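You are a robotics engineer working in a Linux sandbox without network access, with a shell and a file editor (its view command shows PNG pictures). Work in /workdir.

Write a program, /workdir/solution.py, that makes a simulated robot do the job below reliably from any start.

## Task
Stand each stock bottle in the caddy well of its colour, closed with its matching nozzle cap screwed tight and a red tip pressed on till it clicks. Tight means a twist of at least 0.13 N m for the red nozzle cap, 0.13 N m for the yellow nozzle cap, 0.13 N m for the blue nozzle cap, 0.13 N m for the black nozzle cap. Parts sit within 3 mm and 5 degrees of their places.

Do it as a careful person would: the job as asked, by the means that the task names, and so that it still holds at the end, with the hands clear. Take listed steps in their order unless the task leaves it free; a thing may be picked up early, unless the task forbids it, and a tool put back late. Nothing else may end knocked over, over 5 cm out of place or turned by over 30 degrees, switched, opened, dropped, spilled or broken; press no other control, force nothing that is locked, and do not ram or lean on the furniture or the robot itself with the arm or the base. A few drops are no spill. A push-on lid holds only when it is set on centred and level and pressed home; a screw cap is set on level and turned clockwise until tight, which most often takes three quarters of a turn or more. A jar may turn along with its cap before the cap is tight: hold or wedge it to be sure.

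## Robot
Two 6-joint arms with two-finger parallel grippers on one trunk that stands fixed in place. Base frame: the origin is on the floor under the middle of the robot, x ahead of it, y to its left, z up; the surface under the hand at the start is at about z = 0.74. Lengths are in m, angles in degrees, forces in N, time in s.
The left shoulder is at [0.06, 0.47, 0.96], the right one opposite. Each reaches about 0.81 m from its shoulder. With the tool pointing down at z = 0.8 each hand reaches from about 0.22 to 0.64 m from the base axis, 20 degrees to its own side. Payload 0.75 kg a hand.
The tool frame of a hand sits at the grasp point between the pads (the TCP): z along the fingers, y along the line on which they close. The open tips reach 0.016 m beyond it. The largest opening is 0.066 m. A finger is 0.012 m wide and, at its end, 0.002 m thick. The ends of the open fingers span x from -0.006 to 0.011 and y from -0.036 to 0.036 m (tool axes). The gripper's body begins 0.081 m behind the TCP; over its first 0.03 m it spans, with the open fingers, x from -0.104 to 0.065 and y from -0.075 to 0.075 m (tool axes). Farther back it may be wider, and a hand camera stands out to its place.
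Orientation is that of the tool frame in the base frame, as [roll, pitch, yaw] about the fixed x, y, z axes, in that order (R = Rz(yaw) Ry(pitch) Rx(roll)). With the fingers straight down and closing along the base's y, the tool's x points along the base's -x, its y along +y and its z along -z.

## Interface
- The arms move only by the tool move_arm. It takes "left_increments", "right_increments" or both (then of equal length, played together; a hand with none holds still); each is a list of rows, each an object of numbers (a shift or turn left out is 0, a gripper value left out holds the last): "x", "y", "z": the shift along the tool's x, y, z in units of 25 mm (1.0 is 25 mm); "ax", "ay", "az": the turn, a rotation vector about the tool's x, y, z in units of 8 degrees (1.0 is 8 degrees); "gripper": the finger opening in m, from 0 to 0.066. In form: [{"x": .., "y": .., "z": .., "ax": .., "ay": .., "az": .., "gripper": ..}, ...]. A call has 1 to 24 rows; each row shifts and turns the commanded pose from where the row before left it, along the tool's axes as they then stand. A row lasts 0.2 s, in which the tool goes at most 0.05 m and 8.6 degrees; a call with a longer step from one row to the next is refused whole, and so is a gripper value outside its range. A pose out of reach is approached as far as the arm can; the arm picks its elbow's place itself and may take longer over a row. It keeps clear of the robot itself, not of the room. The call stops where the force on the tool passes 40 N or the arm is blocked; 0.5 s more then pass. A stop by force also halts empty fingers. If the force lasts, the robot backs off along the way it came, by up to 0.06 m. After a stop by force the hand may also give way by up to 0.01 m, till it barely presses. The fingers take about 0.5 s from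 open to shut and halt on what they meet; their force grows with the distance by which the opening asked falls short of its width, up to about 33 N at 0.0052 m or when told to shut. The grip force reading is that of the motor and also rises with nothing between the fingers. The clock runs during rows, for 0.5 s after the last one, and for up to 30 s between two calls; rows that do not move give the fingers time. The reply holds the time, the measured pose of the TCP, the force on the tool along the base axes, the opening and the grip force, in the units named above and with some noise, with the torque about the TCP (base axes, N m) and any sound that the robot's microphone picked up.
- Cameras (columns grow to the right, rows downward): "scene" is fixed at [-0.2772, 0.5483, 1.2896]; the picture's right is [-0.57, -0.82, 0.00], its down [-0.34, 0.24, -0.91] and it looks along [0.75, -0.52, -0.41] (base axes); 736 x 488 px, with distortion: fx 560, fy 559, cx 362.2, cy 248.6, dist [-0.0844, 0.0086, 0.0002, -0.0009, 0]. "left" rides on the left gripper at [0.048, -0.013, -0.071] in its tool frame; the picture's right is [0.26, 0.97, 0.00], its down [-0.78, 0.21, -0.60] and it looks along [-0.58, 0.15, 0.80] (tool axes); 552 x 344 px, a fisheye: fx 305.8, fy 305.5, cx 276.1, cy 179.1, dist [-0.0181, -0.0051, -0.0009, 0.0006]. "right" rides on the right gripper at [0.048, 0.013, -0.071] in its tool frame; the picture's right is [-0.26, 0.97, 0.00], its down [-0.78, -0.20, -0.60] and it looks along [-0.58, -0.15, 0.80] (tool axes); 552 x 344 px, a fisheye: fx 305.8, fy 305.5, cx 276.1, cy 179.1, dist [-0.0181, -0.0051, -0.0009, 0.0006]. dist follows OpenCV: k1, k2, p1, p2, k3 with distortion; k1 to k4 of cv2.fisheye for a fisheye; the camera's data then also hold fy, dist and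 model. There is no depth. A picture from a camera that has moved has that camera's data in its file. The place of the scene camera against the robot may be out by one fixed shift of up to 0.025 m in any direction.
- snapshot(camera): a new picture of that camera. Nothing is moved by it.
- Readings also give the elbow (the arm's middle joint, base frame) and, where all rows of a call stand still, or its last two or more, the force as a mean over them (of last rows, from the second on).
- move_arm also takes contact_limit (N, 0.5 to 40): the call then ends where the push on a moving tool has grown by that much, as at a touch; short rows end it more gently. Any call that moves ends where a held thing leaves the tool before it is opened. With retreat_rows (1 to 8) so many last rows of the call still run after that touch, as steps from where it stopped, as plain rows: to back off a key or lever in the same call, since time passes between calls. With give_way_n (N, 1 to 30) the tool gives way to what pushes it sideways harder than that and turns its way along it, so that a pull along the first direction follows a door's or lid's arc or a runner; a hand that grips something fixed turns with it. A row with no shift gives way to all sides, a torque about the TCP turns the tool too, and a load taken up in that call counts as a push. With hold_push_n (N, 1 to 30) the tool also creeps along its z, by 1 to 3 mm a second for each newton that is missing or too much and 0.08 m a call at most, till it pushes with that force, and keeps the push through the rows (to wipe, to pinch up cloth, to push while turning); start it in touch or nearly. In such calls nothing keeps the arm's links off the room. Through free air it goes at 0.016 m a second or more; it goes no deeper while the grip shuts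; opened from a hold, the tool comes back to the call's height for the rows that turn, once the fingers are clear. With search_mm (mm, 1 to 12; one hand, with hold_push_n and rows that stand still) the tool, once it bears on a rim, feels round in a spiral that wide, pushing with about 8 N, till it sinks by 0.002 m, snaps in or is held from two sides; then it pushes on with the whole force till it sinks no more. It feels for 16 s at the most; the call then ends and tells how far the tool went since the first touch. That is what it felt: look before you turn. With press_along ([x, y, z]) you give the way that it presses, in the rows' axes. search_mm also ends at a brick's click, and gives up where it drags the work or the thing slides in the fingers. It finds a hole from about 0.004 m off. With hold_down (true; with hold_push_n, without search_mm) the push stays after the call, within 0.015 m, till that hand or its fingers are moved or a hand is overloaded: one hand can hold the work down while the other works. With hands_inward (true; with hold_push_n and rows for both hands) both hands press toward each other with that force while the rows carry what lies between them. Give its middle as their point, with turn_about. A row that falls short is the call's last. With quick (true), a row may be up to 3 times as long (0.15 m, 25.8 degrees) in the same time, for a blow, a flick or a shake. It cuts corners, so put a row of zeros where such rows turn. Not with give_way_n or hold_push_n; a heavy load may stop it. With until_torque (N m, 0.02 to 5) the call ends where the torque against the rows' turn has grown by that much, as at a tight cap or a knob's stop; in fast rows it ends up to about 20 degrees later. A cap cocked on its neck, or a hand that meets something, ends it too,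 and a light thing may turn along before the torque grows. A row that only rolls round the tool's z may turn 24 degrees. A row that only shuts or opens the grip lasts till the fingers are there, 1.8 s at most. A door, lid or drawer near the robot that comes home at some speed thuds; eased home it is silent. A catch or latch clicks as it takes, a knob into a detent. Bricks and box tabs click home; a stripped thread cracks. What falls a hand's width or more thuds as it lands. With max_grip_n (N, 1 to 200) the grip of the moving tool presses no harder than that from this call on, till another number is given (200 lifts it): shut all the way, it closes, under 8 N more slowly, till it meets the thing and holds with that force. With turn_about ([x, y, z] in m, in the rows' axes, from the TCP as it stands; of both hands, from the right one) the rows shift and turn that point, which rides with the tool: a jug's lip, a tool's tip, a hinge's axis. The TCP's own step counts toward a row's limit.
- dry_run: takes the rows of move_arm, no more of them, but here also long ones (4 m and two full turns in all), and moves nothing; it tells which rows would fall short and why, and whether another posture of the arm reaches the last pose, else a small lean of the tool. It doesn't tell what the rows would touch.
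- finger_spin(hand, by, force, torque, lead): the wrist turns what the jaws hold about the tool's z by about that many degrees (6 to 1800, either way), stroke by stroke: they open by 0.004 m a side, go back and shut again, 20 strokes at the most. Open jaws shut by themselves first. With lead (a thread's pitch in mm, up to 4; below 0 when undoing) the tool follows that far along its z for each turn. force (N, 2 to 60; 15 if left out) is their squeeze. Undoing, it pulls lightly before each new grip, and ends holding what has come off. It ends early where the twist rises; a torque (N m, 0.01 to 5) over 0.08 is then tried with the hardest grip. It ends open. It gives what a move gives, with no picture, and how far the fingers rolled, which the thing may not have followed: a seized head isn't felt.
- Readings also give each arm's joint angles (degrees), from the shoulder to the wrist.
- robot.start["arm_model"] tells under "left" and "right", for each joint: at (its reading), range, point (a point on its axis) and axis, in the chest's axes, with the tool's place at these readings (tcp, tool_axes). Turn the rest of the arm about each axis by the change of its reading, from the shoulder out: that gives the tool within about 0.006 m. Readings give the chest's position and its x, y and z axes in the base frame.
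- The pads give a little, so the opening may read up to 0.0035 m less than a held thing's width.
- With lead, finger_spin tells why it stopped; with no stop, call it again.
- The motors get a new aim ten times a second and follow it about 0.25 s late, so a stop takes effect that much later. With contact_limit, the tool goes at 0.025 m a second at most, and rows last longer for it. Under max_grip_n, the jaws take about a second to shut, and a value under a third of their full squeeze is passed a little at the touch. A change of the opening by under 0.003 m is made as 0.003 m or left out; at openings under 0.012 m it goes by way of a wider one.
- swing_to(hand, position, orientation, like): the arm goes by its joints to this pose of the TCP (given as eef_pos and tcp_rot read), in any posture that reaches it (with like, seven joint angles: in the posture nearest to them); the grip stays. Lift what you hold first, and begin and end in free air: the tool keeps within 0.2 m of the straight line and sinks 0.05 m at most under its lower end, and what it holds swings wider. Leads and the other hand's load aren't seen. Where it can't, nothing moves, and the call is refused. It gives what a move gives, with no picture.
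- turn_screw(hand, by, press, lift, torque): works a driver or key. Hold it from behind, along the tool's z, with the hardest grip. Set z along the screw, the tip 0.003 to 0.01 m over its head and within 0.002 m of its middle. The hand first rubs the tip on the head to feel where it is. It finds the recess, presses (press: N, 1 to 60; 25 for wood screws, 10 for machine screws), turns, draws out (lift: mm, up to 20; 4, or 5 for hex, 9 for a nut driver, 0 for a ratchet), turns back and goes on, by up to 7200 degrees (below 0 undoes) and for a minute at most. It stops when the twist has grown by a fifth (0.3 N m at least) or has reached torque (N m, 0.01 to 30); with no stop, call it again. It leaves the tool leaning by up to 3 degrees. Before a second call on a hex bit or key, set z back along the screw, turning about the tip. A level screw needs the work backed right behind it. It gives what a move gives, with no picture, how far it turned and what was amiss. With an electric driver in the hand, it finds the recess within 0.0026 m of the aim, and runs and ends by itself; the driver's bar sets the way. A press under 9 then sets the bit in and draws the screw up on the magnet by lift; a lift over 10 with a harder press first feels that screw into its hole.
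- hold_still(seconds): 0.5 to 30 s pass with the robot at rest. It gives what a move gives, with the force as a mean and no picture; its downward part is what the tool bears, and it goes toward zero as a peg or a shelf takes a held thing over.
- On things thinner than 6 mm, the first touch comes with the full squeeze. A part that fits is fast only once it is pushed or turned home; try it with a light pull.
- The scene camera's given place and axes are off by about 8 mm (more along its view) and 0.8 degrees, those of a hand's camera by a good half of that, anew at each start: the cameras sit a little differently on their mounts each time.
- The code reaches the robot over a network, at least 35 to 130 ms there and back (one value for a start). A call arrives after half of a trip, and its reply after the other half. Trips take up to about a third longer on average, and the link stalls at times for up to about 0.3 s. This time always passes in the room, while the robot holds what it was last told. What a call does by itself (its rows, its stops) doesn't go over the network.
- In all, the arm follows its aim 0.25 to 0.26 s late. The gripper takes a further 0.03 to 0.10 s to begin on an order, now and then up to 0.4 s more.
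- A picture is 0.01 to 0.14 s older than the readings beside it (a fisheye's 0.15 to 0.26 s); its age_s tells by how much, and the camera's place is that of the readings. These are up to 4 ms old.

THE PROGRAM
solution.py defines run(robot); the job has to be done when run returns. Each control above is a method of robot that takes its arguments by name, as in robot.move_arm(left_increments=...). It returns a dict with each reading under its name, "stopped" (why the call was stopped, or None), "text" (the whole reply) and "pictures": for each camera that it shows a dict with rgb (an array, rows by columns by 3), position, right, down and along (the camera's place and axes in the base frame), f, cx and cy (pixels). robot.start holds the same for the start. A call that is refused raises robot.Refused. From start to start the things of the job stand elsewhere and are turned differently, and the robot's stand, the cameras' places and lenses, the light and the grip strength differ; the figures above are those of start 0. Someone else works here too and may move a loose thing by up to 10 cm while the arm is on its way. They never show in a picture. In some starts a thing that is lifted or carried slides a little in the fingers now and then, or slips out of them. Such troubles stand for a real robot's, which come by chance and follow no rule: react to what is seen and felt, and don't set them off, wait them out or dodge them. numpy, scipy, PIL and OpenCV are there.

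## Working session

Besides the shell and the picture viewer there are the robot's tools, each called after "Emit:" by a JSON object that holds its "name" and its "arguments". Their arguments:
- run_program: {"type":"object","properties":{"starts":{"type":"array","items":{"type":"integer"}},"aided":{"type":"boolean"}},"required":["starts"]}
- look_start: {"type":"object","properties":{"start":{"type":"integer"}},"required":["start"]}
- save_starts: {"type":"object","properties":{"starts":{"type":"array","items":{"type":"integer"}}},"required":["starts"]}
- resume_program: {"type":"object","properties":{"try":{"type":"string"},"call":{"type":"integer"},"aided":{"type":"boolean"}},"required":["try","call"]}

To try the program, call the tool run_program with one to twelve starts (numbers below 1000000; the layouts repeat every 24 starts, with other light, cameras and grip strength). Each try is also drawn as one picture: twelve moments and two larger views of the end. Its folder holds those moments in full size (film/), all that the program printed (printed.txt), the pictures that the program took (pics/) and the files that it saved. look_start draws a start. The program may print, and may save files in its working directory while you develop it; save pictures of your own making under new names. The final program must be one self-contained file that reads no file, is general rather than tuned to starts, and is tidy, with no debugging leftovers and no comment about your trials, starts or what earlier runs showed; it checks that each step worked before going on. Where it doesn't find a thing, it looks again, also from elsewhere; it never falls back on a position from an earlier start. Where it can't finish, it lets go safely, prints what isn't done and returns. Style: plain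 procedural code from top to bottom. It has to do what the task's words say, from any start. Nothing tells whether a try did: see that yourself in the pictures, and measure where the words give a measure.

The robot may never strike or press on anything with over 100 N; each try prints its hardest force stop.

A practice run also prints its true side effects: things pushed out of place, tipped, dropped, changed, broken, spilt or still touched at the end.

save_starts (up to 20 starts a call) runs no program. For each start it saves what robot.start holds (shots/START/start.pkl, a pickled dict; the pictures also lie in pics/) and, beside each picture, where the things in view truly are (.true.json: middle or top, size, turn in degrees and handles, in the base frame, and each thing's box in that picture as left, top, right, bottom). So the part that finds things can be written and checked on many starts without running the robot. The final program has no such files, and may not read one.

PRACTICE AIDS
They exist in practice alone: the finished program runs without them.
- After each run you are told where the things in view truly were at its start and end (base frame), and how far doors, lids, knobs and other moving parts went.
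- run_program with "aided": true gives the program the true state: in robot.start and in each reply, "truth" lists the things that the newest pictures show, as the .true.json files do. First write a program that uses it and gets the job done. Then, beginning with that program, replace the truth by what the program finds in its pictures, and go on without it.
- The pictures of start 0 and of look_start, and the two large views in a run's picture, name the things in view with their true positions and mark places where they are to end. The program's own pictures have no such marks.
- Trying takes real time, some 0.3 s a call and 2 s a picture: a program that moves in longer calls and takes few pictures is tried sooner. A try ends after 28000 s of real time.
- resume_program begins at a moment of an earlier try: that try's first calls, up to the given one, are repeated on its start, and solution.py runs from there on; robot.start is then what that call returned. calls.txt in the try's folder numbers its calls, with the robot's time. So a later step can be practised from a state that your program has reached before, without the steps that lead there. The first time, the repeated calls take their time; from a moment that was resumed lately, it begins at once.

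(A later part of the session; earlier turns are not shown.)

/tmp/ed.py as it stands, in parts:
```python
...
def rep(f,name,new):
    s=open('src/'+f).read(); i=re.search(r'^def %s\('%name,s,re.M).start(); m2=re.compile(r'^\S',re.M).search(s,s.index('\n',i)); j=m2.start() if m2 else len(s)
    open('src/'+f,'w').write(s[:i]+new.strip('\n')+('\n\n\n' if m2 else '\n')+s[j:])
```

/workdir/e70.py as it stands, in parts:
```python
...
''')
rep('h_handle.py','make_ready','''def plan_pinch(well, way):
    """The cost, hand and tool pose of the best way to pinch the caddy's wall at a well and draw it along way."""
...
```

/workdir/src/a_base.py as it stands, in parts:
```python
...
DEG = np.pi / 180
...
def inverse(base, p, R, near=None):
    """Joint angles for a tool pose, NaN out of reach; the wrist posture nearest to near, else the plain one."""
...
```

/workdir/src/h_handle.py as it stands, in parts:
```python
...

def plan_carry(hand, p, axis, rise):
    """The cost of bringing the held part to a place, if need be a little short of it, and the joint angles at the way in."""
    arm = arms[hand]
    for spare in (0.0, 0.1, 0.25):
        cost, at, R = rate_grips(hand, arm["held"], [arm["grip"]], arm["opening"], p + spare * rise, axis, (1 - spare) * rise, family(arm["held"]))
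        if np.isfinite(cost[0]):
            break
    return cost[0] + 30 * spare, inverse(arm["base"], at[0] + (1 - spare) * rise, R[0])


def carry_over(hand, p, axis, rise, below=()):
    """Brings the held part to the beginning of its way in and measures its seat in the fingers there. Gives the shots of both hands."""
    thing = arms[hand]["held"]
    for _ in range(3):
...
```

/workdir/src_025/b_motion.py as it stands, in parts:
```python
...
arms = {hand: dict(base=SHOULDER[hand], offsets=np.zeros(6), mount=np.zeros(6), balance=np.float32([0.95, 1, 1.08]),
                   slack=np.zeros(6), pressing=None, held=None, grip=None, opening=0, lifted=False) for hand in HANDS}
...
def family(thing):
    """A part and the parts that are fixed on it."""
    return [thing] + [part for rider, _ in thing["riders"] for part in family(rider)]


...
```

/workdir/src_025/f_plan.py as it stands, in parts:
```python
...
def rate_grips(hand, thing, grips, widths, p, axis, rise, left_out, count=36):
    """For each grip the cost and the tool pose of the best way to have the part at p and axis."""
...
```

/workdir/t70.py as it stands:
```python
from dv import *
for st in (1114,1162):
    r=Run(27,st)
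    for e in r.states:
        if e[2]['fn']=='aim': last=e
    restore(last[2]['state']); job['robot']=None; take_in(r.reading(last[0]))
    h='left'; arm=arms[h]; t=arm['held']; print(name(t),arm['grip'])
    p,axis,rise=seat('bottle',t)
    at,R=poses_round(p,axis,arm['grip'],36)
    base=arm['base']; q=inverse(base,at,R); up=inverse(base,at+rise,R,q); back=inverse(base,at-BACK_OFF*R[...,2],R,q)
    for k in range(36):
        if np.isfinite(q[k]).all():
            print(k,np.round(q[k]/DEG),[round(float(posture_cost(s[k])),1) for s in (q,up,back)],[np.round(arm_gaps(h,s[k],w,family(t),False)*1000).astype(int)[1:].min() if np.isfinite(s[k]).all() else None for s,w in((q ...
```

```bash
cd /workdir && rm -rf src_027 && cp -r src src_027 && cat > p70.py <<'E'
from ed import *
rep('h_handle.py','plan_carry','''def plan_carry(hand, p, axis, rise):
    """The cost of bringing the held part to a place, and the joint angles at the beginning of its way in.

    If need be, that way is cut a little short at one end.
    """
    arm, thing = arms[hand], arms[hand]["held"]
    for low, high in ((0, 1), (0.1, 1), (0.25, 1), (0, 0.88)):
        way = (high - low) * rise
        cost, at, R = rate_grips(hand, thing, [arm["grip"]], arm["opening"], p + low * rise, axis, way, family(thing))
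        if np.isfinite(cost[0]):
            break
    return cost[0] + 30 * (1 - high + low), inverse(arm["base"], at[0] + way, R[0])
''')
E
./py p70.py; cat >> t70.py <<'E'
    c,q=plan_carry(h,p,axis,rise); print('PLAN',c,q/DEG)
E
./py t70.py | grep PLAN; for f in src/[a-i]_*.py; do awk -v f=$(basename $f) 'length>120{print f":"NR": "$0}' $f; done
```

```text
PLAN 4.231728386920171 [-46.29  59.49  23.39  -1.43  57.08   2.33]
PLAN 4.253232195635732 [-47.51  59.37  23.33   3.75  57.36  -5.58]
a_base.py:46: PROFILE = {"bottle": np.array([[0, 0], [0, 22], [3.5, 25.2], [118, 25.3], [140, 25.3], [145.5, 21.5], [149, 15.4], [162, 15], [162, 0]]) / 1000,
a_base.py:47:            "cap": np.array([[0, 0], [0, 18.2], [1, 19.1], [13, 19.1], [15, 16.6], [15, 6.3], [20, 6], [20, 3.8], [33.5, 2], [33.5, 0]]) / 1000,
a_base.py:105:     return about(2, np.multiply(heading, DEG)) @ about(1, np.pi - np.multiply(lean, DEG)) @ about(2, np.multiply(spin, DEG))
a_base.py:176:     return np.array(reply[hand + "_eef_pos"], float), Rotation.from_euler("xyz", reply[hand + "_tcp_rot"], degrees=True).as_matrix()
b_motion.py:6: FINGER_BALLS = np.array([[-0.6, 0.8, 14.7, 1], [7.3, 0.8, 14.7, 1], [-0.8, 2.8, 8, 2.4], [7.5, 2.8, 8, 2.4], [-2.5, 5, 0, 3.8], [9, 5, 0, 3.8],
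b_motion.py:84:             rows.append(dict(zip(("x", "y", "z", "ax", "ay", "az"), (np.r_[shift / 0.025, spin / (8 * DEG)] / count).tolist())))
b_motion.py:102:     """Runs through joint angles, a row each, aiming ahead by what the joints lose to weight and, by the share lead, to stiction.
b_motion.py:123:         slack = np.where(sliding, np.sign(slack) * limit, np.clip(slack + last - joints(hand), -0.9 * limit, 0.9 * limit))
b_motion.py:134:     return take_in(job["robot"].swing_to(hand=hand, position=p.tolist(), orientation=angles.tolist(), like=like.tolist()))
b_motion.py:152:     steps = np.max([norm(np.diff(p, axis=0)) / 0.035, spin / (7 * DEG), np.abs(np.diff(path, axis=0)).max(1) / (12 * DEG)], 0)
b_motion.py:221:     limbs = [wrist + share * (elbow - wrist) for share in np.linspace(0.15, 1, 7)] + [base + share * (elbow - base) for share in (0.2, 0.4, 0.6, 0.8)]
c_camera.py:13:     shot = dict(hand=hand, reads={side: arms[side]["read"] for side in HANDS}, widths={side: arms[side]["width"] for side in HANDS},
c_camera.py:59:     points = (corners[:, None] + np.linspace(0, 1, 7)[:, None, None, None] * (corners - corners[:, None])).reshape(-1, 3) \
c_camera.py:109:                 black=ramp(np.log(light), np.log(0.7), np.log(0.24)) * ramp(np.abs(yellowness), 0.22, 0.12) * ramp(redness, 0.4, 0.25),
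c_camera.py:110:                 wood=np.maximum(ramp(red - blue, 0.08, 0.16) * ramp(redness, 0.55, 0.45), ramp(shot["image"][..., 1], 225, 245)),
c_camera.py:134:     The map inside is to fall across the edge, or from depth pixels within it; lenient is the weight of an edge where it does not.
c_camera.py:151:     fits = np.maximum(ramp(values[:, :-6] - values[:, 6:], 0.0, 0.15), 0.8 * ramp(deeper[:, :-6] - values[:, 6:], 0.0, 0.15))
c_camera.py:169:         change = np.linalg.solve(J.T @ (J * weights[:, None]) + np.diag(spread ** -2.0), J.T @ (miss * weights) + wanted / spread ** 2)
d_calib.py:42:         end, root = (finger_points(corners, side, shot["widths"][shot["hand"]]) for corners in (FINGER_END, FINGER_ROOT))
d_calib.py:47:     J, miss, weight = edge_misses(local, *map(np.vstack, zip(*parts)), reach, local["at"], -shot["image"].max(2) / 255, clear)
d_calib.py:56:         arm["mount"] += robust_step(*finger_misses(shot, reach), ERROR_SPREAD[9:] * [1, 1, 1, 0.01, 0.01, 0.01], -arm["mount"], reach)
d_calib.py:63:     grid = np.stack(np.meshgrid(np.arange(0.24, 0.74, step), np.arange(-0.42, 0.36, step), [height], indexing="ij"), -1)[:, :, 0]
d_calib.py:100:     return np.stack(np.meshgrid(np.arange(0.18, 0.86, step), np.arange(-0.62, 0.62, step), [height], indexing="ij"), -1)[:, :, 0]
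d_calib.py:116:         score = cv2.filter2D(np.float32(votes / counts), -1, np.float32(np.sign(beyond) * (np.abs(beyond) < 0.025)), borderType=cv2.BORDER_CONSTANT)
d_calib.py:154:     change = robust_step(*map(np.concatenate, zip(*blocks)), spread, np.r_[-errors[0], -errors[1], level, np.zeros(6)], reach)
d_calib.py:196:         adjust(shots, lambda origin: [(shot, 30, well_misses(shot, seen, origin)) for shot, _, _, seen in sighted], fingers, reach)
d_calib.py:205:         _, miss, weight = map(np.concatenate, zip(*[caddy_misses(shot, 3, shot["at"]) for shot in shots if shot["hand"] == hand]))
e_things.py:79:     """The edge misses along a part's outline; also which points bound its colour, its contrast there, and how fully each point counts."""
e_things.py:83:     J, miss, weight = edge_misses(shot, points, along, outward, reach, middle(thing), shot["maps"][thing["colour"]], clear,
e_things.py:84:                                   np.where(coloured, 0.25, 0.6), radius / pixel * (0.35 if thing["kind"] == "bottle" else 0.05))
e_things.py:86:     contrast = sample(shot["maps"][thing["colour"]], inner) * sample(clear, inner) - sample(shot["maps"][thing["colour"]], outer)
e_things.py:87:     sunk = (beyond_edge("caddy", CADDY_HALF, points) < 0) & ((points - world["caddy"][0]) @ world["caddy"][1][:, 2] < 0.004)
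e_things.py:113:     thing, total, axes = dict(thing, agreement=0, contrast=0, evidence=0, match=0, shown=0), np.zeros(6), np.kron(np.eye(2), frame)
e_things.py:162:     grid = np.stack(np.meshgrid(*[np.arange(c - e, c + e, 0.45 * radius) for c, e in zip(centre[:2], extent)], [0.0]), -1)[:, :, 0]
e_things.py:218:     """The best of the fits for a part as guessed, level, on the other side of the board's edge and, if it lies, the other way round."""
e_things.py:243:     return [(along_axis(thing, height), thing["axis"]) for thing in things if thing["kind"] == below and thing["axis"][2] > 0.9 and not thing["riders"]]
e_things.py:248:     return thing["agreement"] + max(thing["match"] - 0.7, 0) > least and thing["contrast"] > (0.08 if thing["match"] > 0.8 else 0.15)
f_plan.py:6: CYLINDERS = {"bottle": ((0, 0.143, 0.0254), (0.143, 0.162, 0.016)), "cap": ((0, 0.015, 0.019), (0.015, 0.034, 0.0038)), "tip": ((0, 0.02, 0.0065),)}
f_plan.py:8: LOAD_BALLS = {"bottle": [(z, 0.028) for z in (0.014, 0.04, 0.07, 0.1, 0.128)] + [(0.152, 0.019)], "cap": [(0.01, 0.021), (0.029, 0.006)], "tip": [(0.01, 0.012)]}
f_plan.py:16:     return [(thing["kind"], height)] + [entry for rider, rise in thing["riders"] for entry in stack_heights(rider, height + rise)]
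f_plan.py:29:     return np.min([np.hypot(np.maximum(a, 0), np.maximum(b, 0)) + np.minimum(np.maximum(a, b), 0) for a, b in beyond], 0)
f_plan.py:62:         heights, sizes = np.array([(rise + z, size) for kind, rise in stack_heights(arms[hand]["held"]) for z, size in LOAD_BALLS[kind]]).T
f_plan.py:64:         centres, radii = np.concatenate([centres, p[..., None, :] + load @ np.swapaxes(R, -1, -2)], -2), np.r_[radii, sizes]
f_plan.py:71:     cost = np.exp(-np.abs(spare) / (8 * DEG)).sum(-1) + 3 * np.exp(-np.abs(q[..., 4]) / (10 * DEG)) + 0.3 * q[..., 3] ** 2
f_plan.py:113:         marks = [np.r_[0, np.cumsum(np.abs(np.diff(way, axis=0)) @ [0.5, 0.5, 0.35, 0.15, 0.2, 0.06] + 1e-9)] for way in ways]
f_plan.py:128:     for via in (inverse(arms[hand]["base"], np.array(PARKING[hand]) * [1.6, 0.5, 1], tool_axes(0, 0, 0)), parking(hand)):
f_plan.py:145:     """Leaves a posture with the wrist stretched, where rows stall: by the joints, along the path or else with the wrist alone."""
f_plan.py:174:         if norm(tool_pose(hand)[0] - forward(arms[hand]["base"], goal)[0]) < 0.015 and abs(joints(hand)[3] - goal[3]) < 30 * DEG:
f_plan.py:187:     """Rows of: height on the part, angle of its axis to the hand's, skew of the fingers, depth between them, opening, cost."""
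f_plan.py:197:                       abs(abs(angle) - 62) / 25 + (angle > 0) * 0.7 + 2 * (abs(angle) > 90) + (width < 0.02) + 600 * (depth - 0.012))
f_plan.py:199:                      for angle in (0, 25, -25, 50, -50, 58, -58, 66, -66, 75, -75, 85, -85, 100, -100, 115, -115, 130, -130)])
f_plan.py:223:     """The cost of tool poses at a part, with the fingers open and shut, on the way up by rise and on the way back along the fingers."""
f_plan.py:247:     lying = [other for other in things if other["kind"] == thing["kind"] == "bottle" and max(other["axis"][2], thing["axis"][2]) < 0.2]
f_plan.py:248:     return [other for other in lying if part_gap(middle(thing), "bottle", other["p"], other["axis"]) < RADIUS["bottle"] + 0.012]
f_plan.py:252:     """The cheapest hand and grasp to take a part and bring it to a goal (place, axis, way in); its cost is infinite if there is none."""
f_plan.py:255:     room = np.min([part_gap(body[:, None, :3], kind, p + rise * axis, axis) - body[:, 3:] for kind, rise in stack_heights(thing)], (0, 1))
f_plan.py:257:     own_cost = rows[:, 5] + min(thing["troubles"], 3) * np.random.default_rng(thing["troubles"]).uniform(-0.5, 0.5, len(rows))
f_plan.py:268:             cost[usable] += rate_grips(hand, thing, zip(*grip_of(rows[usable])), rows[usable, 4], *goal, family(thing))[0]
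f_plan.py:270:         plans.append(dict(cost=cost[best], hand=hand, depth=rows[best, 3], opening=rows[best, 4], p=at[best], R=R[best]))
f_plan.py:280:     ways = np.vstack([np.cos(rise) * ring_directions(18) + np.sin(rise) * EZ for rise in np.array([20, 35, 50, 70]) * DEG])
f_plan.py:281:     sight = gaps(point + ways[:, None] * np.linspace(0.05, max(distances), 12)[:, None], 0.008, left_out, other_hand(hand), False)[:, 1:]
f_plan.py:284:         q = inverse(arms[hand]["base"], *map(np.array, zip(*[poses_round(point + distance * way, way, grip, 12) for way in free])))
g_look.py:34:             q = inverse(arms[hand]["base"], np.array([x - shift, side * (y - shift), z]), tool_axes(side * heading, lean, side * spin))
g_look.py:51:         J, miss, weight = map(np.concatenate, zip(*[caddy_misses(shot, reach, origin, clear) for shot, clear in zip(shots, clears)]))
g_look.py:120:     """Looks for a missing part from close by, spot after spot, beginning where it was last. Tells whether it is found."""
g_look.py:183:     """Tries how the held part may have slid or swung in the fingers. Notes it and tells so if the shots bear that out."""
g_look.py:195:     slid = best["match"] > 0.4 and (norm(middle(best) - middle(thing)) > 0.005 or angle_between(best["axis"], thing["axis"]) > 12 * DEG)
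g_look.py:204:     change is the first guess of how both have moved from poses and how that shot is shifted. Gives the evidence, the poses and the shots.
g_look.py:211:         fitted = [shifted(pose, move, pose[0] + pose[1] * BODY[part["kind"]] / 2) for part, pose, move in zip(pair, fitted, (axes @ change)[:12].reshape(2, 6))]
g_look.py:226:     return np.sum((met + contrast - 0.6)[weight >= 0]) - 2 * np.sum(np.log1p(0.5 * (total / spread) ** 2)), fitted, moved
g_look.py:233:     guesses = [np.r_[step * ray @ tool_pose(hand)[1], np.zeros(12)] for step in (0, 0.004, -0.004, -0.008, -0.012, -0.016)]
g_look.py:276:     q = plan_view(helper, point, left_out, (0.17, 0.22, 0.28, 0.35), [slant + side * np.cross(ray, EZ) for side in (1, -1)])
h_handle.py:53:     back = inverse(arms[hand]["base"], p + 0.002 * EZ - np.linspace(0, BACK_OFF, 10)[:, None] * R[:, 2], R, joints(hand))
h_handle.py:87:     """Brings the held part to the beginning of its way in and measures its seat in the fingers there. Gives the shots of both hands."""
h_handle.py:116:     """Goes down along an axis through these heights over the pose, then presses there with these forces. Gives the height reached."""
h_handle.py:145:     """Level places with that much room round them and none of the parts but this one; the roomiest in the middle first, or on its side if it needs much."""
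h_handle.py:148:     spots = spots[(np.abs(beyond_edge("board", BOARD_HALF, spots)) > radius + 0.004) & (spots[:, 0] > world["board"][0][0] - 0.18 + radius)]
h_handle.py:156:     """Places and axes in which a part could be left, the handiest first; a tip lies and the others stand, unless tilts are given."""
h_handle.py:159:     axes = np.vstack([np.sin(tilt) * ring_directions(8 if np.sin(tilt) > 0.1 else 1) + np.cos(tilt) * EZ for tilt in tilts])
h_handle.py:180:     """Moves a part to where it can be taken for its goal at a cost under the limit. Tells whether there is such a place."""
h_handle.py:185:             best = min(best, (max(cost, plan_grasp(thing, HANDS, (p, axis, 0.03 * EZ))["cost"]), (p, axis)), key=lambda entry: entry[0])
i_job.py:5: # Heights of a part over its seat: where it is lined up, where it meets the rim, under which it is past the rim, and down to which it feels.
i_job.py:13: HOLDS = np.array([(height, angle, 0, 0.004, 0.065, 0) for height, angle in ((0.07, -80), (0.08, -80), (0.075, -70), (0.09, -85), (0.07, 80), (0.08, 80))])
i_job.py:18:     p, axis = well_floor(bottle["colour"]) if kind == "bottle" else (along_axis(bottle, CAP_SET if kind == "cap" else CAP_TIGHT + TIP_HOME), EZ)
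i_job.py:37:     """Lowers the held part past the rim of its seat; where it meets the rim, it tries the opposite side. Gives the tool's pose at the seat."""
i_job.py:110:     follow("right", paced("right", np.linspace(joints("right"), inverse(arms["right"]["base"], p + 0.008 * EZ, R), 30), 1))
i_job.py:122:     press("right", [(*screwing_pose(cap["p"] - EZ * PITCH * angle / 360, first + angle), -force * EZ) for angle in turns], **options)
i_job.py:165:     return norm(offset[:2]) < 0.005 and 0.148 < offset[2] < 0.16 and angle_between(cap["axis"], bottle["axis"]) < 7 * DEG
i_job.py:195:     return tips[np.argmin([max(cost, EASY) + 40 * min(distance_to_wells(tip), 0.15) + 5 * tip["troubles"] for tip, cost in zip(tips, costs)])]
i_job.py:203:     """Sets the held tip over the nozzle and presses harder until it clicks; else lifts it off again. Tells whether it has clicked."""
i_job.py:221:     require(press_home(hand, bottle, (6, 11, 16)) or press_home(hand, bottle, (6, 11, 16, 22)), "the tip has not clicked")
i_job.py:264:     """A bottle that is begun, else the easiest to fetch; later come those that gave trouble, and those whose well is by a part that is hemmed in."""
i_job.py:265:     costs = [0 if bottle["riders"] or working_cost(bottle) < EASY else min(plan_station(bottle)[0], 300) for bottle in bottles]
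i_job.py:268:         hemmed_in = [part for part in near_well(bottle) if not bottle["riders"] and plan_grasp(part, HANDS)["cost"] == np.inf]
i_job.py:269:         costs[k] += 400 * (bottle["troubles"] // 4) + sum(100 - 400 * norm((middle(part) - floor)[:2]) for part in hemmed_in)
i_job.py:347:             left = [part for part in loose_parts("bottle") if known(part) and not part["done"] and part["troubles"] < 10]
```

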